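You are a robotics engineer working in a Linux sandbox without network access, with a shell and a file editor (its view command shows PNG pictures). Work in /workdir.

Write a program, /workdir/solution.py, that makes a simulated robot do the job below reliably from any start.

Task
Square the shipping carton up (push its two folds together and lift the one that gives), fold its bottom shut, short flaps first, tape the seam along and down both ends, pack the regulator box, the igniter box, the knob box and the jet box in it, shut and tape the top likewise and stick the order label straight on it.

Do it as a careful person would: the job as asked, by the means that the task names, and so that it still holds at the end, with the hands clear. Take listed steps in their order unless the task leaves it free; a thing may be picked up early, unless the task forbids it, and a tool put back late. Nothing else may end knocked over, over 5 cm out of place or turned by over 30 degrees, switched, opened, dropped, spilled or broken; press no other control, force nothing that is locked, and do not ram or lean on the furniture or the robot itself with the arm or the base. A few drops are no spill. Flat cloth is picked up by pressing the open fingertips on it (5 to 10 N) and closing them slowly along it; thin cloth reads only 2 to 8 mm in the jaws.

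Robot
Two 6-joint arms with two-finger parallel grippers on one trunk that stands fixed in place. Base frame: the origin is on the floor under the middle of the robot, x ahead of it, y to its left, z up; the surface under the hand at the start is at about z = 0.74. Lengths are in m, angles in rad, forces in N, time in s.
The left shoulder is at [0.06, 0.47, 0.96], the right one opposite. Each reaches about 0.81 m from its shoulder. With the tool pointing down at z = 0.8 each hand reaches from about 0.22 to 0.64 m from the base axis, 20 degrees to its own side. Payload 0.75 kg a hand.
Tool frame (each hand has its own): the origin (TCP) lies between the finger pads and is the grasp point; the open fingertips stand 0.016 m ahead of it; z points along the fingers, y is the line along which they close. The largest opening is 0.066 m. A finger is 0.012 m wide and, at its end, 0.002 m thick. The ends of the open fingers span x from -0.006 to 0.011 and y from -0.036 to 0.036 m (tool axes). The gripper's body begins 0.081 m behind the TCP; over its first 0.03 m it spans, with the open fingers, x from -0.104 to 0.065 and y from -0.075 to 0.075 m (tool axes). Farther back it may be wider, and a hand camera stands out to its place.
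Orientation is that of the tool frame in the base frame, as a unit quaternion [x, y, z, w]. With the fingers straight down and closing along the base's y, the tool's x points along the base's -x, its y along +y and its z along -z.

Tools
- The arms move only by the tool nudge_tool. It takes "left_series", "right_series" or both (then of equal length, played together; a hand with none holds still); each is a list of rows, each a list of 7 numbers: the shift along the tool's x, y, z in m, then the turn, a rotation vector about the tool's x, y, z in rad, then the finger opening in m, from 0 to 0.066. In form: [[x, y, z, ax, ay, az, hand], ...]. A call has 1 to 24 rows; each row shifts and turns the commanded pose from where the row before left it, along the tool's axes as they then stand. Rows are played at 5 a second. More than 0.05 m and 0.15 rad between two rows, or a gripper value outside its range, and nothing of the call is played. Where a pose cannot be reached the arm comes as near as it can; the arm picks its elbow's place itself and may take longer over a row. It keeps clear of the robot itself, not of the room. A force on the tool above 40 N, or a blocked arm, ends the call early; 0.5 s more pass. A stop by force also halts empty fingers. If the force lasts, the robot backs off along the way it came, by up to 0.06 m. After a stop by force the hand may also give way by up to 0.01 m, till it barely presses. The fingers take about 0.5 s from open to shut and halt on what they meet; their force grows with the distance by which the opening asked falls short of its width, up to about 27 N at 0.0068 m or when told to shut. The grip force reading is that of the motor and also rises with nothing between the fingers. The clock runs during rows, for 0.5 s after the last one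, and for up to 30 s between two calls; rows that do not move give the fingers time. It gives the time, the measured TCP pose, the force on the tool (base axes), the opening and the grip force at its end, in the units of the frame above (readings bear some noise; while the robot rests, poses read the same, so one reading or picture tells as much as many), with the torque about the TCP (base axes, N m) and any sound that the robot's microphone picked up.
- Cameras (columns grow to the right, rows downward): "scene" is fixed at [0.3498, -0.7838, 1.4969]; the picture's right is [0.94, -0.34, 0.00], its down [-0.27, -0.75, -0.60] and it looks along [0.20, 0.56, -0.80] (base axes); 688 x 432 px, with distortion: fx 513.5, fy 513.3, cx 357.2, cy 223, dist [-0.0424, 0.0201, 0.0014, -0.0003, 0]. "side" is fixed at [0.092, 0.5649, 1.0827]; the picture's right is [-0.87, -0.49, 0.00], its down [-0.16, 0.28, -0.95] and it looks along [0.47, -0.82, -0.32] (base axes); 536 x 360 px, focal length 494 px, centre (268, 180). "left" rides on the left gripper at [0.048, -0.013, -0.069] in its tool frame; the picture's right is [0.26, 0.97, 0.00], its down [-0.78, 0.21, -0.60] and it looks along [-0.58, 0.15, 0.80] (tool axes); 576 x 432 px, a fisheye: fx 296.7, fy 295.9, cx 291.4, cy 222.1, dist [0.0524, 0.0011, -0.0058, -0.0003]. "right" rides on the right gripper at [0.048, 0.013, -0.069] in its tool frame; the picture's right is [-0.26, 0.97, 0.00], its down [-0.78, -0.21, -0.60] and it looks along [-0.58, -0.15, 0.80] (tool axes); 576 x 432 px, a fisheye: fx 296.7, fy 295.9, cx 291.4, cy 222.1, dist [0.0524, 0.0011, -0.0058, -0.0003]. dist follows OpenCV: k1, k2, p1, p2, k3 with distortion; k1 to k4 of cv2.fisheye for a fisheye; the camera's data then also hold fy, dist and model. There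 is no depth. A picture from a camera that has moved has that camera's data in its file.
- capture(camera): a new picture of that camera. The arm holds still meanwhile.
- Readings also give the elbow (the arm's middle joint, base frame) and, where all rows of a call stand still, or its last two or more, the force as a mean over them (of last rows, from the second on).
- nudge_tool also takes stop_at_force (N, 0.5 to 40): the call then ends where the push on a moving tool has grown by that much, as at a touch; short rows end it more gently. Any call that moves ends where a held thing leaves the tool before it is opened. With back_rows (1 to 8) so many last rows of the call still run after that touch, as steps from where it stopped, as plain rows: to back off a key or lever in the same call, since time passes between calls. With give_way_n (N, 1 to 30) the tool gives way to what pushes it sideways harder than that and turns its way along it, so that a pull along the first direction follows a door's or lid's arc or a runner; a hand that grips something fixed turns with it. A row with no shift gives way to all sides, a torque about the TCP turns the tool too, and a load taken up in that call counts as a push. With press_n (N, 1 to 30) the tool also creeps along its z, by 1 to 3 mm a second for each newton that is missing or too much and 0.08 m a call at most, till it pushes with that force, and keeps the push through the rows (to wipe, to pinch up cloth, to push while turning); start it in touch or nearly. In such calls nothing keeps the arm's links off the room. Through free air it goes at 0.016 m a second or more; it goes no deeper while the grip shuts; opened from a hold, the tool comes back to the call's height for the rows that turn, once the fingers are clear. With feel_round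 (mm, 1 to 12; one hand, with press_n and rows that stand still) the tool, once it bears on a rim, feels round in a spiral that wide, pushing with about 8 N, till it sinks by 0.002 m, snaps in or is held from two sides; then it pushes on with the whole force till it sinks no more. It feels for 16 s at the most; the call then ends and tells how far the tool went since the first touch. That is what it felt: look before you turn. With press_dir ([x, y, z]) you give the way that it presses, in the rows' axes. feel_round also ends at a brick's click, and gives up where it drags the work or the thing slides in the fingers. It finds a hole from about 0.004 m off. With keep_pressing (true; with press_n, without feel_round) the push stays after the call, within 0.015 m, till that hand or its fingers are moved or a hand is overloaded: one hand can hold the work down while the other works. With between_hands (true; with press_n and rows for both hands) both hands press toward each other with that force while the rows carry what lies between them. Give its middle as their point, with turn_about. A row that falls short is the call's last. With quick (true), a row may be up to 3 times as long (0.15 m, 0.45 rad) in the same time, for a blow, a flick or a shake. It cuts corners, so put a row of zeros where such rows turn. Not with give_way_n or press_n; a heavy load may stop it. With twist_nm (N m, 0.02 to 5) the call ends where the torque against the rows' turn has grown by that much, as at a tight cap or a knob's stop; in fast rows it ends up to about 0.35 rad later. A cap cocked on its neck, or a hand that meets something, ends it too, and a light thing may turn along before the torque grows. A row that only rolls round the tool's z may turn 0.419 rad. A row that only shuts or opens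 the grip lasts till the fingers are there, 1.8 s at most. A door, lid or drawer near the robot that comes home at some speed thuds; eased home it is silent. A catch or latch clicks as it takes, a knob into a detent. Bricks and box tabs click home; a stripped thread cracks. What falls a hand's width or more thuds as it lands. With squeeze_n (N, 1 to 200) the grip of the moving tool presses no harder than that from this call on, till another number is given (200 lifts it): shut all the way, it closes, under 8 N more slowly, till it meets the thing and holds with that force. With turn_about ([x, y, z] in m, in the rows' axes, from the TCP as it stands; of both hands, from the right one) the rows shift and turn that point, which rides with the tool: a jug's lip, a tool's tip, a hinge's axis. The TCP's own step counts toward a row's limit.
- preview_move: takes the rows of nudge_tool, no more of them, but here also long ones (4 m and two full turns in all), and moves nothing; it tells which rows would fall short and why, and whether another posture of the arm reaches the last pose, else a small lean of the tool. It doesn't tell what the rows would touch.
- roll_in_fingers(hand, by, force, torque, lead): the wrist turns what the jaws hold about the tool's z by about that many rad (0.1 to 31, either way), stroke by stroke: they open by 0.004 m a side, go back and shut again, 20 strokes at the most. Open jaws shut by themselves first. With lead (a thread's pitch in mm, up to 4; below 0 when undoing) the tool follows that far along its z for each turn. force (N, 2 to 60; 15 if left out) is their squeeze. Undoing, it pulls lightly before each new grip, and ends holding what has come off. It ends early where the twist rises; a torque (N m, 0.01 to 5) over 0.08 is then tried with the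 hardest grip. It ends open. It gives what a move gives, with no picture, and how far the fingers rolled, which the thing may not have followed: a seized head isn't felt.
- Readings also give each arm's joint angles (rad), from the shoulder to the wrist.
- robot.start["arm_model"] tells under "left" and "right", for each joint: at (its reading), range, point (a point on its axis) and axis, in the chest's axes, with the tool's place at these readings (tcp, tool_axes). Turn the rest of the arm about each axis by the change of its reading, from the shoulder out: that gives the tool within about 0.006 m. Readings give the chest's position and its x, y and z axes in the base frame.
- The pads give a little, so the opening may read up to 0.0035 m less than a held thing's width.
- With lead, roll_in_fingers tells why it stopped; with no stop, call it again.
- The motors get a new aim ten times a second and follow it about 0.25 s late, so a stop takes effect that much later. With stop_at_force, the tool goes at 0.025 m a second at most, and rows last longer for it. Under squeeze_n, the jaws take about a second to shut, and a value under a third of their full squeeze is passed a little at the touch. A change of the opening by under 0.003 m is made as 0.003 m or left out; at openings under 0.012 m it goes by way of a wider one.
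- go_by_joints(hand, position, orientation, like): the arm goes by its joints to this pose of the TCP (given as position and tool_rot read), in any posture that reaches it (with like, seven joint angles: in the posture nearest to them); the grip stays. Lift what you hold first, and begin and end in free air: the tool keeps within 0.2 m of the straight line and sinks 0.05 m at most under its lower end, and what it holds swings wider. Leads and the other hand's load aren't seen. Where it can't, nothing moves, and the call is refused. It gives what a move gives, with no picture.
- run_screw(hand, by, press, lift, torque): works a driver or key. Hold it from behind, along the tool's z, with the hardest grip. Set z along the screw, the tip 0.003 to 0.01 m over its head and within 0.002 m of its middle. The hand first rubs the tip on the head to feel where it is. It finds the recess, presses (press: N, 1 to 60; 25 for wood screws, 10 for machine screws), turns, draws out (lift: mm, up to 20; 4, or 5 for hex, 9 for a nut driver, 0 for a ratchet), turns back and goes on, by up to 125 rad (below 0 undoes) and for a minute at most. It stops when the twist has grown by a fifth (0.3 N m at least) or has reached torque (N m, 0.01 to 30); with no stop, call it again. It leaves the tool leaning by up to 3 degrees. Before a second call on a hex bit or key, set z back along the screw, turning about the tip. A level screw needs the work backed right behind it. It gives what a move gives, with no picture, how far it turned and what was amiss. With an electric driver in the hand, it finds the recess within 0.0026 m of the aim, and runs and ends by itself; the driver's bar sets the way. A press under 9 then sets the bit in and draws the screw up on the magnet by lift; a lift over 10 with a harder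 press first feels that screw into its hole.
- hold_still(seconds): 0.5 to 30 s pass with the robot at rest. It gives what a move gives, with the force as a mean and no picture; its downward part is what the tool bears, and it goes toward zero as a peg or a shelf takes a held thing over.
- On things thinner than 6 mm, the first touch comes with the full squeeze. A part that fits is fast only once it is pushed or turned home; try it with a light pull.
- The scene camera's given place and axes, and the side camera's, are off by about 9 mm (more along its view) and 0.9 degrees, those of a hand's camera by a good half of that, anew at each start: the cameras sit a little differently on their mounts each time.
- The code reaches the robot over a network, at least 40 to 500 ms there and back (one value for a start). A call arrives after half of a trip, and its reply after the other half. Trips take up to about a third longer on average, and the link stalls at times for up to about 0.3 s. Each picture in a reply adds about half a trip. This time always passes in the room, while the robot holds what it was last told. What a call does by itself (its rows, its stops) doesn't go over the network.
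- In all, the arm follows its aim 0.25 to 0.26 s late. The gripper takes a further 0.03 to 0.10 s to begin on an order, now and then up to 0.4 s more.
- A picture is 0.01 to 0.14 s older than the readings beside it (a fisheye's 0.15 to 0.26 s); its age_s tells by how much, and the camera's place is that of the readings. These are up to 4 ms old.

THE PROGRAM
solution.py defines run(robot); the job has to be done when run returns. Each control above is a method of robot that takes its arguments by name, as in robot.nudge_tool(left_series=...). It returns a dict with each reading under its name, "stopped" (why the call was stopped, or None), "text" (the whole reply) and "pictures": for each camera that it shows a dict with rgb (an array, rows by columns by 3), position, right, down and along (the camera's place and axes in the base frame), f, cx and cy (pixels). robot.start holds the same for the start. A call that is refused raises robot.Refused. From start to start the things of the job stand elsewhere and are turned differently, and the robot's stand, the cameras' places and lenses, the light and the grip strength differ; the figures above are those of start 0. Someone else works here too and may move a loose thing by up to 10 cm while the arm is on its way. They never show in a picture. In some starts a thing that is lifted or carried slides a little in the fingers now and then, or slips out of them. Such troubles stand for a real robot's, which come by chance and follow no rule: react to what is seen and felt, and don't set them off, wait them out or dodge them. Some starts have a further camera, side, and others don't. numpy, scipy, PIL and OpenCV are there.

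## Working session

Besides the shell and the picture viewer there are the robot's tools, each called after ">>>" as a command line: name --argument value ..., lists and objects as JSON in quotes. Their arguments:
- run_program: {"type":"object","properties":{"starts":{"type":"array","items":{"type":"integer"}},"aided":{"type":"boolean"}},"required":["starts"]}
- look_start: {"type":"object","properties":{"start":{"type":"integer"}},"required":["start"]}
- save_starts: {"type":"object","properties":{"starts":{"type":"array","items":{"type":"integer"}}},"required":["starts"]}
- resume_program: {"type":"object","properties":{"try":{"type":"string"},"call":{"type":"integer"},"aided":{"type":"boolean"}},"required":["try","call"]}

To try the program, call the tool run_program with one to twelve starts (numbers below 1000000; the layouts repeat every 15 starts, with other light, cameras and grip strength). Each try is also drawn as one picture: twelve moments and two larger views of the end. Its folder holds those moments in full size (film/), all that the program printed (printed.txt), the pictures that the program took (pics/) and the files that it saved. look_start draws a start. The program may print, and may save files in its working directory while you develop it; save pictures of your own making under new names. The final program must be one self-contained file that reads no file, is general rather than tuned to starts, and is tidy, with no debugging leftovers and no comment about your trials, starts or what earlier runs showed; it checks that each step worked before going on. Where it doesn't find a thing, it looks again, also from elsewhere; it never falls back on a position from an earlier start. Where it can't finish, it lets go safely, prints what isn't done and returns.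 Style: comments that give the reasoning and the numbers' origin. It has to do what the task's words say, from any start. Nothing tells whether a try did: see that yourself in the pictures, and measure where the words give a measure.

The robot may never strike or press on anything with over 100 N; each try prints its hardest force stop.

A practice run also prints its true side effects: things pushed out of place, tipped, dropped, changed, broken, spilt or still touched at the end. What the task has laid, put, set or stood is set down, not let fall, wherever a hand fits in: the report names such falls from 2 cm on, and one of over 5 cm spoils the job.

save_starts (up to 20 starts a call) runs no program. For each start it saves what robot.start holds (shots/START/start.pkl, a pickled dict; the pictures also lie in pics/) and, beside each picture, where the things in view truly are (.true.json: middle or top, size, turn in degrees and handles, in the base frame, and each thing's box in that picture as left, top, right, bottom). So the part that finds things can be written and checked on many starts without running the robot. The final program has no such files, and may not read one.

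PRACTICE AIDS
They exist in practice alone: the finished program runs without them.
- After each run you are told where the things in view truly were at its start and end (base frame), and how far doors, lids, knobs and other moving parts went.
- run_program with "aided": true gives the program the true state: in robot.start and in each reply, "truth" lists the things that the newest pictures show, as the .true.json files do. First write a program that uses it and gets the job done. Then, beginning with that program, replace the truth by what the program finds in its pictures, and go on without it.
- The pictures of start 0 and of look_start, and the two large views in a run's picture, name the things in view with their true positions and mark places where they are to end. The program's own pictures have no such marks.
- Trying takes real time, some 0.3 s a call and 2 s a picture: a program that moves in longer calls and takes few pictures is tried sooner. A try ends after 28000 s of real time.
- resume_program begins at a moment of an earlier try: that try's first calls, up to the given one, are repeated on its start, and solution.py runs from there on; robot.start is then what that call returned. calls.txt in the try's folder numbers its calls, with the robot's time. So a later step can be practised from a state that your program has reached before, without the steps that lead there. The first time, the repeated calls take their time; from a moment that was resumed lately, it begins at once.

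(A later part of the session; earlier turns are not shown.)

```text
truly, at the start (base frame, m): shipping carton middle [0.439, -0.166, 0.742], turned -84.0 degrees; regulator box middle [0.401, 0.112, 0.759], turned -75.0 degrees; shipping carton inside top [0.395, -0.171, 0.828], turned -84.0 degrees; igniter box middle [0.501, 0.209, 0.755], turned 177.0 degrees; knob box middle [0.501, 0.091, 0.759], turned -97.0 degrees; jet box middle [0.434, 0.291, 0.753], turned -87.0 degrees; order label middle [0.668, 0.168, 0.815], turned -108.0 degrees; shipping carton left bottom flap middle [0.346, -0.14, 0.749], turned to 0.0 degrees (shut 90.0, open 0.0); shipping carton front bottom flap middle [0.346, -0.176, 0.742], turned to 0.0 degrees (shut 90.0, open 0.0); shipping carton left wall middle [0.436, -0.132, 0.749], turned to 2.0 degrees (shut 90.0, open 0.0); shipping carton left top flap middle [0.525, -0.123, 0.749], turned to 0.0 degrees (shut 90.0, open 0.0); shipping carton front top flap middle [0.532, -0.157, 0.742], turned to 0.0 degrees (shut 90.0, open 0.0); shipping carton back bottom flap middle [0.363, -0.345, 0.752], turned to 0.0 degrees (shut 90.0, open 0.0); shipping carton back wall middle [0.456, -0.336, 0.752], turned to 178.0 degrees (shut 90.0, open 0.0); shipping carton right bottom flap middle [0.37, -0.379, 0.745], turned to -0.0 degrees (shut 90.0, open 0.0); shipping carton right wall middle [0.459, -0.371, 0.745], turned to 2.0 degrees (shut 90.0, open 0.0)
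truly, at the end (base frame, m): shipping carton middle [0.448, -0.005, 0.792], turned -46.0 degrees; regulator box middle [0.438, -0.116, 0.766], turned 44.0 degrees; shipping carton inside top [0.386, -0.066, 0.748], turned -46.0 degrees; igniter box middle [0.433, -0.114, 0.8], turned -136.0 degrees; knob box middle [0.377, -0.057, 0.764], turned -46.0 degrees; jet box middle [0.385, -0.064, 0.796], turned 134.0 degrees; order label middle [0.416, -0.034, 0.845], turned -136.0 degrees; rack post middle [0.539, 0.493, 0.806], turned -90.0 degrees; brass thumb nut middle [0.354, 0.493, 0.761], turned -90.0 degrees; rack post middle [0.539, 0.443, 0.806], turned -90.0 degrees; brass thumb nut middle [0.41, 0.493, 0.761], turned -90.0 degrees; brass thumb nut middle [0.466, 0.493, 0.761], turned -90.0 degrees
truly, parts that move: shipping carton left bottom flap turns from 90 (shut) to 0 (open) degrees: 0 at the start, 0 to 154.1 on the way, 89.7 at the end; shipping carton front bottom flap turns from 90 (shut) to 0 (open) degrees: 0 at the start, -2.6 to 90.3 on the way, 90 at the end; shipping carton left wall turns from 90 (shut) to 0 (open) degrees: 2 at the start, 2 to 135 on the way, 87.9 at the end; shipping carton left top flap turns from 90 (shut) to 0 (open) degrees: 0 at the start, 0 to 162.6 on the way, 90 at the end; shipping carton front top flap turns from 90 (shut) to 0 (open) degrees: 0 at the start, -53 to 90.3 on the way, 90.3 at the end; shipping carton back bottom flap turns from 90 (shut) to 0 (open) degrees: 0 at the start, -1.5 to 90.3 on the way, 90 at the end; shipping carton back wall turns from 90 (shut) to 0 (open) degrees: 178 at the start, 45 to 178 on the way, 92.1 at the end; shipping carton right bottom flap turns from 90 (shut) to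 0 (open) degrees: -0 at the start, -0 to 157.6 on the way, 89.7 at the end

start 1074: the program ran to its end; ended at 1397 s after 647 calls; force stops 0; side effects: none; picture: runs/146_start1074/film.png
truly, at the start (base frame, m): shipping carton middle [0.454, -0.134, 0.742], turned -90.0 degrees; regulator box middle [0.346, 0.039, 0.759], turned -180.0 degrees; shipping carton inside top [0.409, -0.134, 0.828], turned -90.0 degrees; igniter box middle [0.525, 0.033, 0.755], turned -83.0 degrees; knob box middle [0.381, 0.23, 0.759], turned 145.0 degrees; jet box middle [0.473, 0.181, 0.753], turned -9.0 degrees; order label middle [0.574, 0.142, 0.815], turned -90.0 degrees; shipping carton left bottom flap middle [0.364, -0.098, 0.749], turned to 0.0 degrees (shut 90.0, open 0.0); shipping carton front bottom flap middle [0.36, -0.134, 0.742], turned to 0.0 degrees (shut 90.0, open 0.0); shipping carton back bottom flap middle [0.36, -0.303, 0.752], turned to 0.0 degrees (shut 90.0, open 0.0); shipping carton left wall middle [0.454, -0.098, 0.749], turned to 2.0 degrees (shut 90.0, open 0.0); shipping carton right bottom flap middle [0.364, -0.339, 0.745], turned to -0.0 degrees (shut 90.0, open 0.0); shipping carton back wall middle [0.454, -0.303, 0.752], turned to 178.0 degrees (shut 90.0, open 0.0); shipping carton right wall middle [0.454, -0.339, 0.745], turned to 2.0 degrees (shut 90.0, open 0.0); shipping carton left top flap middle [0.544, -0.098, 0.749], turned to 0.0 degrees (shut 90.0, open 0.0); shipping carton front top flap middle [0.548, -0.134, 0.742], turned to 0.0 degrees (shut 90.0, open 0.0)
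truly, at the end (base frame, m): shipping carton middle [0.462, 0.002, 0.792], turned -41.0 degrees; regulator box middle [0.454, -0.104, 0.766], turned -132.0 degrees; shipping carton inside top [0.405, -0.063, 0.748], turned -41.0 degrees; igniter box middle [0.456, -0.107, 0.8], turned -131.0 degrees; knob box middle [0.399, -0.057, 0.764], turned 138.0 degrees; jet box middle [0.403, -0.06, 0.796], turned -40.0 degrees; order label middle [0.435, -0.032, 0.845], turned -132.0 degrees; rack post middle [0.489, 0.493, 0.806], turned -90.0 degrees; rack post middle [0.489, 0.443, 0.806], turned -90.0 degrees; brass thumb nut middle [0.36, 0.493, 0.761], turned -90.0 degrees; brass thumb nut middle [0.416, 0.493, 0.761], turned -90.0 degrees; brass thumb nut middle [0.304, 0.493, 0.761], turned -90.0 degrees
truly, parts that move: shipping carton left bottom flap turns from 90 (shut) to 0 (open) degrees: 0 at the start, 0 to 158.3 on the way, 89.7 at the end; shipping carton front bottom flap turns from 90 (shut) to 0 (open) degrees: 0 at the start, -2.5 to 90.3 on the way, 90 at the end; shipping carton back bottom flap turns from 90 (shut) to 0 (open) degrees: 0 at the start, -1.5 to 90.3 on the way, 90 at the end; shipping carton left wall turns from 90 (shut) to 0 (open) degrees: 2 at the start, 2 to 135 on the way, 87.9 at the end; shipping carton right bottom flap turns from 90 (shut) to 0 (open) degrees: -0 at the start, -0 to 158.3 on the way, 89.7 at the end; shipping carton back wall turns from 90 (shut) to 0 (open) degrees: 178 at the start, 45 to 178 on the way, 92.1 at the end; shipping carton right wall turns from 90 (shut) to 0 (open) degrees: 2 at the start, 2 to 135 on the way, 87.9 at the end; shipping carton left top flap turns from 90 (shut) to 0 (open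) degrees: 0 at the start, 0 to 172 on the way, 90 at the end

start 1075: the program ran to its end; ended at 1720 s after 740 calls; force stops 0; side effects: none; picture: runs/146_start1075/film.png
truly, at the start (base frame, m): shipping carton middle [0.448, -0.143, 0.742], turned -92.0 degrees; regulator box middle [0.369, 0.103, 0.759], turned -36.0 degrees; shipping carton inside top [0.403, -0.141, 0.828], turned -92.0 degrees; igniter box middle [0.41, 0.286, 0.755], turned -32.0 degrees; knob box middle [0.475, 0.046, 0.759], turned 136.0 degrees; jet box middle [0.562, 0.074, 0.753], turned 86.0 degrees; order label middle [0.537, 0.233, 0.815], turned -107.0 degrees; shipping carton front bottom flap middle [0.354, -0.14, 0.742], turned to 0.0 degrees (shut 90.0, open 0.0); shipping carton left bottom flap middle [0.359, -0.105, 0.749], turned to 0.0 degrees (shut 90.0, open 0.0); shipping carton back bottom flap middle [0.348, -0.309, 0.752], turned to 0.0 degrees (shut 90.0, open 0.0); shipping carton left wall middle [0.449, -0.108, 0.749], turned to 2.0 degrees (shut 90.0, open 0.0); shipping carton back wall middle [0.442, -0.313, 0.752], turned to 178.0 degrees (shut 90.0, open 0.0); shipping carton right bottom flap middle [0.351, -0.345, 0.745], turned to -0.0 degrees (shut 90.0, open 0.0); shipping carton right wall middle [0.441, -0.348, 0.745], turned to 2.0 degrees (shut 90.0, open 0.0); shipping carton front top flap middle [0.542, -0.146, 0.742], turned to 0.0 degrees (shut 90.0, open 0.0); shipping carton left top flap middle [0.539, -0.111, 0.749], turned to 0.0 degrees (shut 90.0, open 0.0)
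truly, at the end (base frame, m): shipping carton middle [0.47, 0.008, 0.792], turned -44.0 degrees; regulator box middle [0.457, -0.105, 0.766], turned 45.0 degrees; shipping carton inside top [0.409, -0.055, 0.748], turned -44.0 degrees; igniter box middle [0.458, -0.101, 0.8], turned -135.0 degrees; knob box middle [0.403, -0.048, 0.764], turned 46.0 degrees; jet box middle [0.405, -0.049, 0.796], turned 137.0 degrees; order label middle [0.443, -0.025, 0.845], turned -134.0 degrees; rack post middle [0.489, 0.493, 0.806], turned -90.0 degrees; rack post middle [0.489, 0.443, 0.806], turned -90.0 degrees; brass thumb nut middle [0.36, 0.493, 0.761], turned -90.0 degrees; brass thumb nut middle [0.416, 0.493, 0.761], turned -90.0 degrees; brass thumb nut middle [0.304, 0.493, 0.761], turned -90.0 degrees; short burner tube middle [0.39, 0.564, 0.749], turned -89.0 degrees; parts board middle [0.399, 0.469, 0.753], turned -90.0 degrees; red tape gun middle [0.476, -0.51, 0.769], turned 1.0 degrees
truly, parts that move: shipping carton front bottom flap turns from 90 (shut) to 0 (open) degrees: 0 at the start, -2.6 to 90.3 on the way, 90 at the end; shipping carton left bottom flap turns from 90 (shut) to 0 (open) degrees: 0 at the start, 0 to 155.2 on the way, 89.7 at the end; shipping carton back bottom flap turns from 90 (shut) to 0 (open) degrees: 0 at the start, -1.5 to 90.3 on the way, 90 at the end; shipping carton left wall turns from 90 (shut) to 0 (open) degrees: 2 at the start, 2 to 135 on the way, 87.9 at the end; shipping carton back wall turns from 90 (shut) to 0 (open) degrees: 178 at the start, 45 to 178 on the way, 92.1 at the end; shipping carton right bottom flap turns from 90 (shut) to 0 (open) degrees: -0 at the start, -0 to 155 on the way, 89.7 at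 the end; shipping carton right wall turns from 90 (shut) to 0 (open) degrees: 2 at the start, 2 to 135 on the way, 87.9 at the end; shipping carton front top flap turns from 90 (shut) to 0 (open) degrees: 0 at the start, -52.8 to 90.3 on the way, 90.3 at the end
Mishap in 'make room': stopped in row 7 (left hand): the held thing left the tool; the commanded pose is now the measured one
again: make room

start 1076: the program ran to its end; ended at 1403 s after 659 calls; force stops 1, the hardest at 44 N; side effects: none; picture: runs/146_start1076/film.png
truly, at the start (base frame, m): shipping carton middle [0.419, -0.263, 0.742], turned -84.0 degrees; regulator box middle [0.398, -0.045, 0.759], turned 137.0 degrees; shipping carton inside top [0.374, -0.267, 0.828], turned -84.0 degrees; igniter box middle [0.47, 0.119, 0.755], turned -91.0 degrees; knob box middle [0.497, -0.049, 0.759], turned 96.0 degrees; jet box middle [0.335, 0.115, 0.753], turned -176.0 degrees; order label middle [0.574, 0.042, 0.815], turned -90.0 degrees; shipping carton front bottom flap middle [0.325, -0.272, 0.742], turned to 0.0 degrees (shut 90.0, open 0.0); shipping carton left bottom flap middle [0.326, -0.237, 0.749], turned to 0.0 degrees (shut 90.0, open 0.0); shipping carton back bottom flap middle [0.342, -0.441, 0.752], turned to 0.0 degrees (shut 90.0, open 0.0); shipping carton left wall middle [0.415, -0.228, 0.749], turned to 2.0 degrees (shut 90.0, open 0.0); shipping carton back wall middle [0.436, -0.432, 0.752], turned to 178.0 degrees (shut 90.0, open 0.0); shipping carton right bottom flap middle [0.35, -0.476, 0.745], turned to -0.0 degrees (shut 90.0, open 0.0); shipping carton right wall middle [0.439, -0.467, 0.745], turned to 2.0 degrees (shut 90.0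, open 0.0); shipping carton front top flap middle [0.512, -0.254, 0.742], turned to 0.0 degrees (shut 90.0, open 0.0); shipping carton left top flap middle [0.505, -0.219, 0.749], turned to 0.0 degrees (shut 90.0, open 0.0)
truly, at the end (base frame, m): shipping carton middle [0.459, -0.005, 0.792], turned -41.0 degrees; regulator box middle [0.45, -0.11, 0.766], turned -132.0 degrees; shipping carton inside top [0.402, -0.07, 0.748], turned -41.0 degrees; igniter box middle [0.452, -0.11, 0.8], turned 48.0 degrees; knob box middle [0.395, -0.063, 0.764], turned 48.0 degrees; jet box middle [0.401, -0.067, 0.796], turned -42.0 degrees; order label middle [0.429, -0.037, 0.845], turned -131.0 degrees; rack post middle [0.489, 0.393, 0.806], turned -90.0 degrees; rack post middle [0.489, 0.343, 0.806], turned -90.0 degrees; short burner tube middle [0.39, 0.524, 0.749], turned -90.0 degrees; brass thumb nut middle [0.36, 0.393, 0.761], turned -90.0 degrees
truly, parts that move: shipping carton front bottom flap turns from 90 (shut) to 0 (open) degrees: 0 at the start, -2.6 to 90.3 on the way, 90 at the end; shipping carton left bottom flap turns from 90 (shut) to 0 (open) degrees: 0 at the start, 0 to 156.7 on the way, 89.7 at the end; shipping carton back bottom flap turns from 90 (shut) to 0 (open) degrees: 0 at the start, -1.5 to 90.3 on the way, 90 at the end; shipping carton left wall turns from 90 (shut) to 0 (open) degrees: 2 at the start, 2 to 135 on the way, 88.2 at the end; shipping carton back wall turns from 90 (shut) to 0 (open) degrees: 178 at the start, 45 to 178 on the way, 91.8 at the end; shipping carton right bottom flap turns from 90 (shut) to 0 (open) degrees: -0 at the start, -0 to 155.7 on the way, 89.7 at the end; shipping carton right wall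 turns from 90 (shut) to 0 (open) degrees: 2 at the start, 2 to 135 on the way, 88.2 at the end; shipping carton front top flap turns from 90 (shut) to 0 (open) degrees: 0 at the start, -53.8 to 90.3 on the way, 90.3 at the end

start 1077: the program ran to its end; ended at 1614 s after 659 calls; force stops 0; side effects: none; picture: runs/146_start1077/film.png
truly, at the start (base frame, m): shipping carton middle [0.383, -0.103, 0.742], turned -81.0 degrees; regulator box middle [0.384, 0.077, 0.759], turned -101.0 degrees; shipping carton inside top [0.339, -0.11, 0.828], turned -81.0 degrees; igniter box middle [0.414, 0.276, 0.755], turned -82.0 degrees; knob box middle [0.55, 0.029, 0.759], turned 5.0 degrees; jet box middle [0.409, 0.191, 0.753], turned -116.0 degrees; order label middle [0.572, 0.134, 0.815], turned -88.0 degrees; shipping carton left bottom flap middle [0.289, -0.082, 0.749], turned to 0.0 degrees (shut 90.0, open 0.0); shipping carton front bottom flap middle [0.29, -0.118, 0.742], turned to 0.0 degrees (shut 90.0, open 0.0); shipping carton left wall middle [0.377, -0.068, 0.749], turned to 2.0 degrees (shut 90.0, open 0.0); shipping carton back bottom flap middle [0.318, -0.285, 0.752], turned to 0.0 degrees (shut 90.0, open 0.0); shipping carton back wall middle [0.41, -0.27, 0.752], turned to 178.0 degrees (shut 90.0, open 0.0); label feeder middle [0.598, 0.135, 0.777], turned -88.0 degrees; shipping carton left top flap middle [0.466, -0.054, 0.749], turned to 0.0 degrees (shut 90.0, open 0.0); shipping carton front top flap middle [0.476, -0.088, 0.742], turned to 0.0 degrees (shut 90.0, open 0.0); shipping carton right bottom flap middle [0.327, -0.319, 0.745], turned to -0.0 degrees (shut 90.0, open 0.0)
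truly, at the end (base frame, m): shipping carton middle [0.457, -0.009, 0.792], turned -41.0 degrees; regulator box middle [0.452, -0.116, 0.766], turned 50.0 degrees; shipping carton inside top [0.401, -0.074, 0.748], turned -41.0 degrees; igniter box middle [0.446, -0.115, 0.8], turned -131.0 degrees; knob box middle [0.393, -0.071, 0.764], turned -42.0 degrees; jet box middle [0.396, -0.073, 0.796], turned -41.0 degrees; order label middle [0.428, -0.042, 0.845], turned -133.0 degrees; rack post middle [0.489, 0.493, 0.806], turned -90.0 degrees; rack post middle [0.489, 0.443, 0.806], turned -90.0 degrees; brass thumb nut middle [0.36, 0.493, 0.761], turned -90.0 degrees; brass thumb nut middle [0.416, 0.493, 0.761], turned -90.0 degrees; brass thumb nut middle [0.304, 0.493, 0.761], turned -90.0 degrees; short burner tube middle [0.39, 0.564, 0.749], turned -89.0 degrees; parts board middle [0.399, 0.469, 0.753], turned -90.0 degrees
truly, parts that move: shipping carton left bottom flap turns from 90 (shut) to 0 (open) degrees: 0 at the start, 0 to 158.4 on the way, 89.7 at the end; shipping carton front bottom flap turns from 90 (shut) to 0 (open) degrees: 0 at the start, -2.5 to 90.4 on the way, 90 at the end; shipping carton left wall turns from 90 (shut) to 0 (open) degrees: 2 at the start, 2 to 135 on the way, 87.8 at the end; shipping carton back bottom flap turns from 90 (shut) to 0 (open) degrees: 0 at the start, -2.2 to 90.4 on the way, 90 at the end; shipping carton back wall turns from 90 (shut) to 0 (open) degrees: 178 at the start, 45 to 178 on the way, 92.2 at the end; shipping carton left top flap turns from 90 (shut) to 0 (open) degrees: 0 at the start, 0 to 162.8 on the way, 91.9 at the end; shipping carton front top flap turns from 90 (shut) to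 0 (open) degrees: 0 at the start, -54.7 to 90.3 on the way, 90.3 at the end; shipping carton right bottom flap turns from 90 (shut) to 0 (open) degrees: -0 at the start, -0 to 163.6 on the way, 89.7 at the end

start 1078: the program ran to its end; ended at 472 s after 266 calls; force stops 0; side effects: sp igniter on the floor; picture: runs/146_start1078/film.png
truly, at the start (base frame, m): regulator box middle [0.402, -0.04, 0.759], turned -92.0 degrees; shipping carton inside top [0.454, -0.234, 0.828], turned -107.0 degrees; igniter box middle [0.379, 0.078, 0.755], turned 89.0 degrees; knob box middle [0.462, 0.196, 0.759], turned 114.0 degrees; jet box middle [0.562, 0.179, 0.753], turned 103.0 degrees; order label middle [0.575, 0.039, 0.815], turned -98.0 degrees; short burner tube middle [0.39, 0.524, 0.749], turned -90.0 degrees; short burner tube middle [0.39, 0.464, 0.749], turned -89.0 degrees; shipping carton left bottom flap middle [0.421, -0.188, 0.749], turned to 0.0 degrees (shut 90.0, open 0.0); shipping carton front bottom flap middle [0.407, -0.22, 0.742], turned to 0.0 degrees (shut 90.0, open 0.0); rack post middle [0.489, 0.393, 0.806], turned -90.0 degrees; brass thumb nut middle [0.36, 0.393, 0.761], turned -90.0 degrees; brass thumb nut middle [0.416, 0.393, 0.761], turned -90.0 degrees; brass thumb nut middle [0.304, 0.393, 0.761], turned -90.0 degrees; shipping carton left wall middle [0.507, -0.213, 0.749], turned to 2.0 degrees (shut 90.0, open 0.0); shipping carton back bottom flap middle [0.359, -0.383, 0.752], turned to 0.0 degrees (shut 90.0, open 0.0)
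truly, at the end (base frame, m): shipping carton middle [0.497, -0.247, 0.742], turned -107.0 degrees; regulator box middle [0.351, 0.164, 0.759], turned -90.0 degrees; shipping carton inside top [0.454, -0.234, 0.828], turned -107.0 degrees; igniter box middle [0.559, 0.146, 0.022], turned -71.0 degrees; knob box middle [0.462, 0.196, 0.759], turned 114.0 degrees; jet box middle [0.562, 0.179, 0.753], turned 103.0 degrees; order label middle [0.575, 0.039, 0.815], turned -98.0 degrees; rack post middle [0.489, 0.393, 0.806], turned -90.0 degrees; rack post middle [0.489, 0.343, 0.806], turned -90.0 degrees
truly, parts that move: shipping carton left bottom flap turns from 90 (shut) to 0 (open) degrees: 0 at the start, 0 to 0 on the way, 0 at the end; shipping carton front bottom flap turns from 90 (shut) to 0 (open) degrees: 0 at the start, 0 to 0 on the way, 0 at the end; shipping carton left wall turns from 90 (shut) to 0 (open) degrees: 2 at the start, 2 to 2 on the way, 2 at the end; shipping carton back bottom flap turns from 90 (shut) to 0 (open) degrees: 0 at the start, 0 to 0 on the way, 0 at the end; shipping carton right bottom flap turns from 90 (shut) to 0 (open) degrees: -0 at the start, -0 to -0 on the way, -0 at the end; shipping carton back wall turns from 90 (shut) to 0 (open) degrees: 178 at the start, 178 to 178 on the way, 178 at the end; shipping carton left top flap turns from 90 (shut) to 0 (open) degrees: 0 at the start, 0 to 0 on the way, 0 at the end; shipping carton right wall turns from 90 (shut) to 0 (open) degrees: 2 at the start, 2 to 2 on the way, 2 at the end
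Mishap in 'make room': the igniter box is not where it was
Mishap in 'make room': the igniter box is not to be seen
again: make room
Mishap in 'make room': the igniter box is not to be seen
again: make room
Mishap in 'make room': the igniter box is not to be seen
again: make room
Mishap in 'make room': the igniter box is not to be seen
again: make room
Mishap in 'make room': the igniter box is not to be seen
again: make room
Mishap in 'make room': the igniter box is not to be seen
again: make room
Mishap in 'make room': the igniter box is not to be seen
again: make room
Mishap in 'make room': the igniter box is not to be seen
again: make room
Gave up: it did not work in 8 attempts. Not done: make room; square the carton; stand it bottom up; place it for taping; fold the short bottom flaps; shut and tape the bottom; turn the carton over; place it for packing; open its top wide; pack the regulator box; pack the igniter box; pack the knob box; pack the jet box; place it for taping again; fold the short top flaps; shut and tape the top; stick the label on; put the tape gun back
```

```bash
cd /workdir; dev/sum 146 | grep -v "taped \[1 1 1\] True" | sed 's/stroke.*|\(.*|.*|\)/stroke\1/' | cut -c1-150
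```

```text
== runs/146_start1059
[6 from 5@210] stroke rip rip | | 0.1 0.0221
[10 from 9@342] MISHAP stopped in row 10 (left hand): the held thing left the tool; the commanded pose is now the measured one
[10 from 9@342] AGAIN pack the regulator box
[16 from 15@537] stroke rip rip | snap, rip | 0.106 0.0231
[17 from 16@629] askew 0.757984701780174
== runs/146_start1068
[2 from 1@116] MISHAP the fold does not give
[2 from 1@116] AGAIN square the carton
[6 from 5@245] stroke rip rip | rip | 0.106 0.0219
[16 from 15@548] stroke rip rip | rip, snap, rip | 0.106 0.0221
[17 from 16@640] askew 0.03260313557220229
== runs/146_start1069
[6 from 5@169] stroke rip | | 0.106 0.0218
[6 from 5@169] taped [1 0.7 1] True
[6 from 5@169] AGAIN shut and tape the bottom
[6 from 5@169] stroke rip | rip | 0.106 0.0218
[16 from 15@555] stroke rip rip | | 0.106 0.0218
[17 from 16@645] askew 0.5295639681114892
== runs/146_start1070
[6 from 5@230] stroke rip rip | rip | 0.106 0.0217
[10 from 9@357] MISHAP stopped in row 11 (left hand): the held thing left the tool; the commanded pose is now the measured one
[10 from 9@357] AGAIN pack the regulator box
[16 from 15@557] stroke rip rip | rip, snap, rip | 0.106 0.0217
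[17 from 16@648] askew 0.8028035542374425
== runs/146_start1071
[1 from 0@47] MISHAP the knob box was not gripped
[1 from 0@47] AGAIN make room
[6 from 5@209] stroke rip rip | rip | 0.106 0.0225
[16 from 15@495] stroke rip rip rip | rip, snap, rip | 0.106 0.022
[17 from 16@590] askew 0.25497885126563347
== runs/146_start1072
[4 from 3@167] MISHAP the right hand cannot reach
[4 from 3@167] AGAIN place it for taping
[4 from 3@167] MISHAP the right hand cannot reach
[4 from 3@167] AGAIN place it for taping
[4 from 3@167] MISHAP the right hand cannot reach
[4 from 3@167] AGAIN place it for taping
[4 from 3@167] MISHAP the right hand cannot reach
[4 from 3@167] AGAIN place it for taping
[4 from 3@167] MISHAP the right hand cannot reach
[4 from 3@167] AGAIN place it for taping
[4 from 3@167] MISHAP the right hand cannot reach
[4 from 3@167] AGAIN place it for taping
[4 from 3@167] MISHAP the right hand cannot reach
[4 from 3@167] AGAIN place it for taping
[4 from 3@167] MISHAP the right hand cannot reach
[4 from 3@167] AGAIN place it for taping
[4 from 3@167] TROUBLE it did not work in 8 attempts
== runs/146_start1073
[6 from 5@183] stroke rip rip | rip | 0.106 0.0218
[16 from 15@475] stroke rip rip | rip | 0.106 0.0218
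[17 from 16@565] askew 0.34189534586687387
== runs/146_start1074
[6 from 5@210] stroke rip rip | | 0.106 0.0226
[16 from 15@502] stroke rip rip | snap, rip | 0.106 0.0229
[17 from 16@600] askew 0.4381724629905932
== runs/146_start1075
[1 from 0@47] MISHAP stopped in row 7 (left hand): the held thing left the tool; the commanded pose is now the measured one
[1 from 0@47] AGAIN make room
[6 from 5@245] stroke rip | rip | 0.106 0.0219
[16 from 15@572] stroke rip rip | rip | 0.106 0.0219
[17 from 16@666] askew 0.0713331669888646
== runs/146_start1076
[6 from 5@230] stroke rip | rip | 0.106 0.0221
[16 from 15@519] stroke rip rip | snap, rip | 0.106 0.0221
[17 from 16@614] askew 0.013303981960120836
== runs/146_start1077
[6 from 5@209] stroke rip rip | rip | 0.106 0.0218
[16 from 15@520] stroke rip rip | rip | 0.106 0.0218
[17 from 16@613] askew 1.5120187872629458
== runs/146_start1078
[1 from 0@47] MISHAP the igniter box is not where it was
[1 from 0@47] MISHAP the igniter box is not to be seen
[1 from 0@47] NO CHAIN [('left', array([1.047, 0.545, 0.827, 0.168, 2.133, -0.026]), array([0.252, 0.091, 1.063]), array([0.252, 0.091, 1.068]))
[1 from 0@47] AGAIN make room
[1 from 0@47] MISHAP the igniter box is not to be seen
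[1 from 0@47] AGAIN make room
[1 from 0@47] MISHAP the igniter box is not to be seen
[1 from 0@47] NO CHAIN [('left', array([1.044, 0.539, 0.836, 0.162, 2.124, -0.03]), array([0.253, 0.092, 1.067]), array([0.253, 0.092, 1.067]))]
[1 from 0@47] AGAIN make room
[1 from 0@47] MISHAP the igniter box is not to be seen
[1 from 0@47] NO CHAIN [('left', array([1.045, 0.543, 0.829, 0.161, 2.131, -0.024]), array([0.253, 0.092, 1.063]), array([0.253, 0.092, 1.069]))
[1 from 0@47] AGAIN make room
[1 from 0@47] MISHAP the igniter box is not to be seen
[1 from 0@47] NO CHAIN [('left', array([1.049, 0.55 , 0.82 , 0.162, 2.135, -0.023]), array([0.252, 0.09 , 1.067]), array([0.252, 0.09 , 1.067]))
[1 from 0@47] AGAIN make room
[1 from 0@47] MISHAP the igniter box is not to be seen
[1 from 0@47] NO CHAIN [('left', array([1.045, 0.56 , 0.799, 0.162, 2.152, -0.023]), array([0.254, 0.091, 1.064]), array([0.253, 0.09 , 1.07]))]
[1 from 0@47] AGAIN make room
[1 from 0@47] MISHAP the igniter box is not to be seen
[1 from 0@47] NO CHAIN [('left', array([1.04 , 0.545, 0.824, 0.169, 2.135, -0.026]), array([0.254, 0.092, 1.064]), array([0.254, 0.092, 1.069]))
[1 from 0@47] AGAIN make room
[1 from 0@47] MISHAP the igniter box is not to be seen
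[1 from 0@47] NO CHAIN [('left', array([1.045, 0.543, 0.834, 0.164, 2.124, -0.028]), array([0.253, 0.091, 1.062]), array([0.253, 0.091, 1.067]))
[1 from 0@47] AGAIN make room
[1 from 0@47] TROUBLE it did not work in 8 attempts
```

```bash
cd /workdir && ls runs | tail -15 && RUN=146_start1072 dev/lg '' 200 | tail -60
```

```text
143_start1059
144_start1059
145_start1059
146_start1059
146_start1068
146_start1069
146_start1070
146_start1071
146_start1072
146_start1073
146_start1074
146_start1075
146_start1076
146_start1077
146_start1078
jaws [('l', 66.0)]
jaws [('r', 66.0)]
593 l [0.338 0.066 1.098] miss [1 -1 -1] [0 0 0] F [-6 6 -5] g 66.0
596 l [0.339 0.086 1.153] miss [2 1 -2] [0 0 0] F [-6 6 -6] g 66.0
597 l [0.339 0.086 1.153] miss [0 0 1] [0 0 0] F [-6 5 -5] g 66.0
598 r [0.337 -0.293 1.095] miss [-1 1 0] [0 0 0] F [-5 -2 -3] g 66.0
601 r [0.343 -0.318 1.15] miss [0 0 1] [0 0 0] F [-5 0 -5] g 66.0
602 r [0.343 -0.318 1.149] miss [0 0 0] [0 0 0] F [-4 -1 -4] g 66.0
travel left [-0.1 -0.5 1.7 0 1.3 0] [0 0 0] 0.116
606 l [0.366 0.503 1.198] miss [0 1 1] [-1 0 0] F [4 0 4] g 66.0
travel right [-0.1 -0.5 1.7 0 1.3 0] [0 0 0] 0.118
609 r [0.367 -0.493 1.201] miss [-1 -2 1] [0 0 0] F [4 -2 5] g 66.0
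travel left [0.9 0.2 1.2 0.3 1.4 -0.2] [0 0 0] 0.057
613 l [0.332 0.071 1.088] miss [-4 2 -7] [1 0 0] F [-4 6 -4] g 66.0
shot 47 left [0.87 0.21 1.24 0.27 1.38 -0.22]
travel right [0.3 -0.2 1.7 0.5 1.5 -0.6] [0 0 0] 0.061
619 r [0.339 -0.293 1.09] miss [0 -1 -2] [-1 0 0] F [1 0 3] g 66.0
shot 48 right [0.28 -0.16 1.74 0.44 1.54 -0.57]
 locate carton [0.81 247] [0.398 -0.109 89.721 88.667 1.841 2.851 59.778 -0.892] moved [-0.677 0.157 0.178]
 locate carton [0.75 241] [0.399 -0.108 89.71 86.877 1.924 2.45 59.73 -4.601] moved [-0.365 1.214 0.167]
 scores [189 160]
 flaps [89 2 3 60 -1]
AGAIN place it for taping
MISHAP the right hand cannot reach
jaws [('l', 66.0)]
jaws [('r', 66.0)]
626 l [0.332 0.069 1.101] miss [0 -2 3] [0 0 0] F [-4 6 -5] g 66.0
628 l [0.334 0.089 1.157] miss [2 1 0] [0 0 0] F [-6 5 -6] g 66.0
630 l [0.336 0.088 1.156] miss [2 0 -1] [0 0 0] F [-6 5 -6] g 66.0
631 r [0.337 -0.292 1.098] miss [-1 1 0] [0 0 0] F [-6 -2 -4] g 66.0
633 r [0.342 -0.314 1.151] miss [0 2 -1] [0 0 0] F [-6 0 -5] g 66.0
635 r [0.343 -0.315 1.151] miss [1 -1 0] [0 0 0] F [-5 0 -5] g 66.0
travel left [-0.1 -0.5 1.7 0 1.3 0] [0 0 0] 0.121
639 l [0.368 0.509 1.194] miss [1 6 -3] [-1 0 0] F [4 0 4] g 66.0
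travel right [-0.1 -0.5 1.7 0 1.3 0] [0 0 0] 0.118
642 r [0.368 -0.493 1.201] miss [0 -2 0] [1 -1 0] F [5 -1 5] g 66.0
travel left [0.9 0.2 1.2 0.3 1.4 -0.2] [0 0 0] 0.058
646 l [0.332 0.066 1.088] miss [-3 -3 -8] [1 0 0] F [-5 6 -4] g 66.0
shot 49 left [0.87 0.23 1.22 0.26 1.38 -0.22]
travel right [0.3 -0.2 1.7 0.5 1.5 -0.6] [0 0 0] 0.061
651 r [0.339 -0.293 1.09] miss [0 0 -2] [-1 0 0] F [2 0 2] g 66.0
shot 50 right [0.28 -0.16 1.74 0.44 1.55 -0.58]
 locate carton [0.82 256] [0.399 -0.109 89.667 88.591 1.564 2.93 59.608 -0.504] moved [0.129 -0.018 -0.069]
 locate carton [0.75 233] [0.399 -0.108 89.735 87.19 1.491 2.658 59.607 -2.854] moved [0.167 1.193 0]
 scores [200 157]
 flaps [89 2 3 59 0]
AGAIN place it for taping
TROUBLE it did not work in 8 attempts
jaws [('l', 66.0)]
jaws [('r', 66.0)]
658 l [0.333 0.064 1.097] miss [0 -1 0] [0 0 0] F [-6 6 -5] g 66.0
661 l [0.334 0.084 1.153] miss [1 1 -1] [0 0 0] F [-5 6 -6] g 66.0
662 l [0.335 0.084 1.154] miss [1 0 1] [0 0 0] F [0 0 2] g 66.0
663 r [0.339 -0.292 1.096] miss [0 1 -2] [0 0 0] F [-4 -1 -4] g 66.0
666 r [0.345 -0.317 1.152] miss [1 0 3] [0 0 0] F [-5 -1 -4] g 66.0
667 r [0.346 -0.318 1.153] miss [1 -1 1] [0 0 0] F [-4 -1 -4] g 66.0
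travel left [-0.1 -0.5 1.7 0 1.3 0] [0 0 0] 0.117
671 l [0.364 0.505 1.192] miss [-3 2 -5] [-1 0 0] F [3 0 5] g 66.0
travel right [-0.1 -0.5 1.7 0 1.3 0] [0 0 0] 0.122
674 r [0.364 -0.491 1.202] miss [-4 -1 1] [0 -1 0] F [4 0 5] g 66.0
```

```bash
cd /workdir && RUN=146_start1078 dev/lg '' 200 | head -90
```

```text
STEP 0 find the things
travel left [-0.1 -0.5 1.7 0 1.3 0] [0 0 0] 0.229
4 l [0.367 0.499 1.197] miss [0 -2 -4] [0 0 0] F [4 1 5] g 66.0
travel right [0.7 0.1 1.4 -0.3 1.7 -1] [0 0 0] 0.229
7 r [0.381 -0.271 1.101] miss [1 0 0] [0 0 0] F [0 2 -2] g 66.0
shot 1 right [0.73 0.08 1.37 -0.34 1.74 -1.03]
travel right [-0.1 0.3 1.1 0 1.9 0] [0 0 0] 0.221
13 r [0.475 -0.516 1.07] miss [1 0 -4] [1 0 0] F [-9 2 -4] g 66.0
shot 2 right [-0.12 0.34 1.08 0.01 1.9 -0.04]
travel right [-0.2 0.4 1.2 0 1.7 -1.9] [0 0 0] 0.151
18 r [0.498 -0.541 0.998] miss [-1 0 -1] [0 0 0] F [1 0 2] g 66.0
shot 3 right [-0.2 0.45 1.16 0.05 1.74 -1.86]
travel right [-0.8 -0.1 2.2 0.7 1.4 -0.3] [0 0 0] 0.132
25 r [0.334 -0.538 0.975] miss [1 1 0] [0 0 0] F [3 -3 -1] g 66.0
shot 4 right [-0.76 -0.1 2.2 0.73 1.43 -0.32]
travel right [0 0.2 1.6 0.6 1.3 1.5] [0 0 0] 0.134
30 r [0.465 -0.339 1.012] miss [-2 -1 -4] [-1 0 0] F [-6 -2 -2] g 66.0
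shot 5 right [0.05 0.15 1.64 0.54 1.32 1.53]
travel right [1 0.1 1.6 -0.5 1.2 2.9] [0 0 0] 0.186
34 r [0.372 -0.148 1.011] miss [2 -2 1] [0 0 0] F [1 -1 -3] g 66.0
shot 6 right [0.97 0.15 1.61 -0.5 1.19 2.85]
travel right [0.8 0.6 0.8 0.2 1.7 -0.1] [0 0 0] 0.182
41 r [0.408 -0.074 1.011] miss [-1 2 -1] [0 0 0] F [-7 -7 -3] g 66.0
shot 7 right [0.76 0.62 0.82 0.15 1.68 -0.14]
travel right [-0.1 -0.5 1.7 0 1.3 0] [0 0 0] 0.183
47 r [0.37 -0.49 1.195] miss [1 -4 -5] [1 0 0] F [5 1 5] g 66.0
travel left [0.8 0.4 1 -0.2 1.9 -0.6] [0 0 0] 0.222
51 l [0.389 0.171 1.083] miss [2 1 -2] [1 -1 0] F [-6 7 -5] g 66.0
shot 8 left [0.84 0.39 0.97 -0.25 1.88 -0.63]
travel left [0.3 0.3 1.3 0.3 1.4 -1.8] [0 0 0] 0.182
55 l [0.486 0.279 1] miss [-2 0 -2] [0 0 0] F [9 -3 1] g 66.0
shot 9 left [0.33 0.34 1.32 0.26 1.38 -1.76]
travel left [0.3 -0.2 2.2 0.7 1 -0.2] [0 0 0] 0.161
61 l [0.335 0.285 0.985] miss [0 0 0] [0 0 0] F [6 -2 1] g 66.0
shot 10 left [0.29 -0.22 2.16 0.67 0.99 -0.23]
travel left [0.3 0.3 1.4 0.8 1.3 1.5] [0 0 0] 0.161
66 l [0.471 0.195 1.016] miss [-1 1 1] [0 0 0] F [-8 3 -2] g 66.0
shot 11 left [0.32 0.33 1.4 0.77 1.26 1.51]
travel left [1 0.2 1.5 -0.3 1 2.9] [0 0 0] 0.145
71 l [0.357 0.074 1.002] miss [1 0 -2] [0 0 0] F [4 -8 2] g 66.0
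shot 12 left [1.04 0.22 1.55 -0.32 0.97 2.92]
travel left [1 0.5 0.8 0.1 1.5 -0.4] [0 0 0] 0.172
79 l [0.358 0.017 1.048] miss [1 0 1] [0 0 0] F [-7 10 -5] g 66.0
shot 13 left [0.97 0.55 0.82 0.08 1.53 -0.37]
travel left [0.7 0.5 1 0.2 1.3 -1.3] [0 0 0] 0.152
84 l [0.446 0.079 1.002] miss [0 -2 0] [0 0 0] F [8 -8 2] g 66.0
shot 14 left [0.73 0.51 1.04 0.2 1.31 -1.28]
travel left [-0.1 -0.5 1.7 0 1.3 0] [0 0 0] 0.151
90 l [0.361 0.516 1.19] miss [0 5 -4] [-1 0 0] F [4 0 4] g 66.0
 locate carton [0.91 1789] [0.494 -0.234 -105.76] moved [-0.098 0.199 0.038]
 locate regulator box [0.9 476] [0.398 -0.031 -1.259] moved [-0.034 -0.037 0.035]
 locate igniter box [0.78 290] [0.373 0.086 -0.494] moved [0.008 -0.037 0.046]
 locate label [1 369] [0.569 0.05 -7.2] moved [0.018 -0.006 0.001]
 locate tape gun [0.86 430] [0.478 -0.61 -10.779] moved [-0.113 0.093 -0.025]
 locate knob box [0.85 272] [0.456 0.205 24.522] moved [-0.008 -0.012 0.051]
 locate jet box [0.74 213] [0.555 0.19 12.903] moved [-0.08 -0.047 0.092]
survey [array([1.2, 0.6, -0.2, -4.4, 2.1, -0.2]), array([-0.9, -0.2, 0.4, 4.6, -0.4, 0.2])] [0.9 0.9 0.8 0.9 0.8 0.9 0.9 0.9 0.8 0.8 0.9 1 0.9 0.9] [[1708, 1959], [488, 539], [301, 375], [372, 373], [
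edges 0.17999999999999988 0.2760000000000001
board [0.708 -0.28 18] 0.7027468
SAVED 0 146_start1078 call 47
STEP 1 make room
arrangement 0 2 0
park regulator box left [0.397 -0.035 -1.376] -> [0.345 0.165 0]
travel left [1.1 0.9 0.8 -0.2 1.3 1.1] [0 0 0] 0.047
106 l [0.375 -0.033 0.867] miss [4 1 -4] [1 0 0] F [-6 11 0] g 66.0
shot 15 left [1.07 0.89 0.81 -0.17 1.29 1.12]
 locate regulator box [1 55] [0.397 -0.035 -1.712] moved [0.161 -0.543 -0.335]
109 l [0.388 -0.037 0.808] miss [0 -2 2] [0 0 0] F [-2 4 2] g 66.0
110 l [0.389 -0.036 0.805] miss [1 0 -1] [0 0 0] F [1 -2 2] g 66.0
113 l [0.392 -0.033 0.772] miss [-1 2 -2] [0 0 0] F [1 -2 2] g 66.0
jaws [('l', 54.6)]
shot 16 left [1.04 1.04 0.83 -0.17 1.1 1.13]
 in hand regulator box -2 1.06
 lift straight
118 l [0.392 -0.032 0.864] miss [0 3 -9] [1 1 0] F [1 -2 -5] g 54.6
travel left [1 0.2 2 -0.2 0.8 1.2] [0 0 0] 0.03
121 l [0.32 0.165 0.87] miss [1 0 -1] [0 0 0] F [4 -7 -3] g 54.6
122 l [0.318 0.167 0.87] miss [-1 2 -1] [0 0 0] F [2 -4 -5] g 54.6
123 l [0.32 0.165 0.871] miss [1 0 0] [0 0 0] F [1 -1 -6] g 54.6
shot 17 left [0.96 0.21 1.98 -0.23 0.78 1.17]
 in hand regulator box -2 1.05
127 l [0.34 0.163 0.791] miss [0 -2 3] [0 0 0] F [-4 4 1] g 54.6
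128 l [0.343 0.163 0.791] miss [2 -2 2] [-1 -1 0] F [-1 1 1] g 54.6
130 l [0.339 0.168 0.772] miss [-2 3 1] [0 0 0] F [-2 0 7] g 54.6
jaws [('l', 66.0)]
134 l [0.318 0.167 0.869] miss [-1 2 -1] [1 0 0] F [0 1 -5] g 66.0
shot 18 left [0.96 0.22 1.97 -0.22 0.79 1.17]
 locate regulator box [0.96 52] [0.345 0.169 -0.011] moved [0.178 3.817 -0.011]
park igniter box left [0.372 0.083 -0.564] -> [0.24 0.105 240]
travel left [1.2 0.4 1.8 -0.6 0.8 1.6] [0 0 0] 0.033Traceback (most recent call last):
  File "/workdir/dev/lg", line 9, in <module>
    if re.search(sys.argv[1] if len(sys.argv)>1 else '.',l): print(l[:int(sys.argv[2]) if len(sys.argv)>2 else 200])
                                                             ~~~~~^^^^^^^^^^^^^^^^^^^^^^^^^^^^^^^^^^^^^^^^^^^^^^^^^^
BrokenPipeError: [Errno 32] Broken pipe
```

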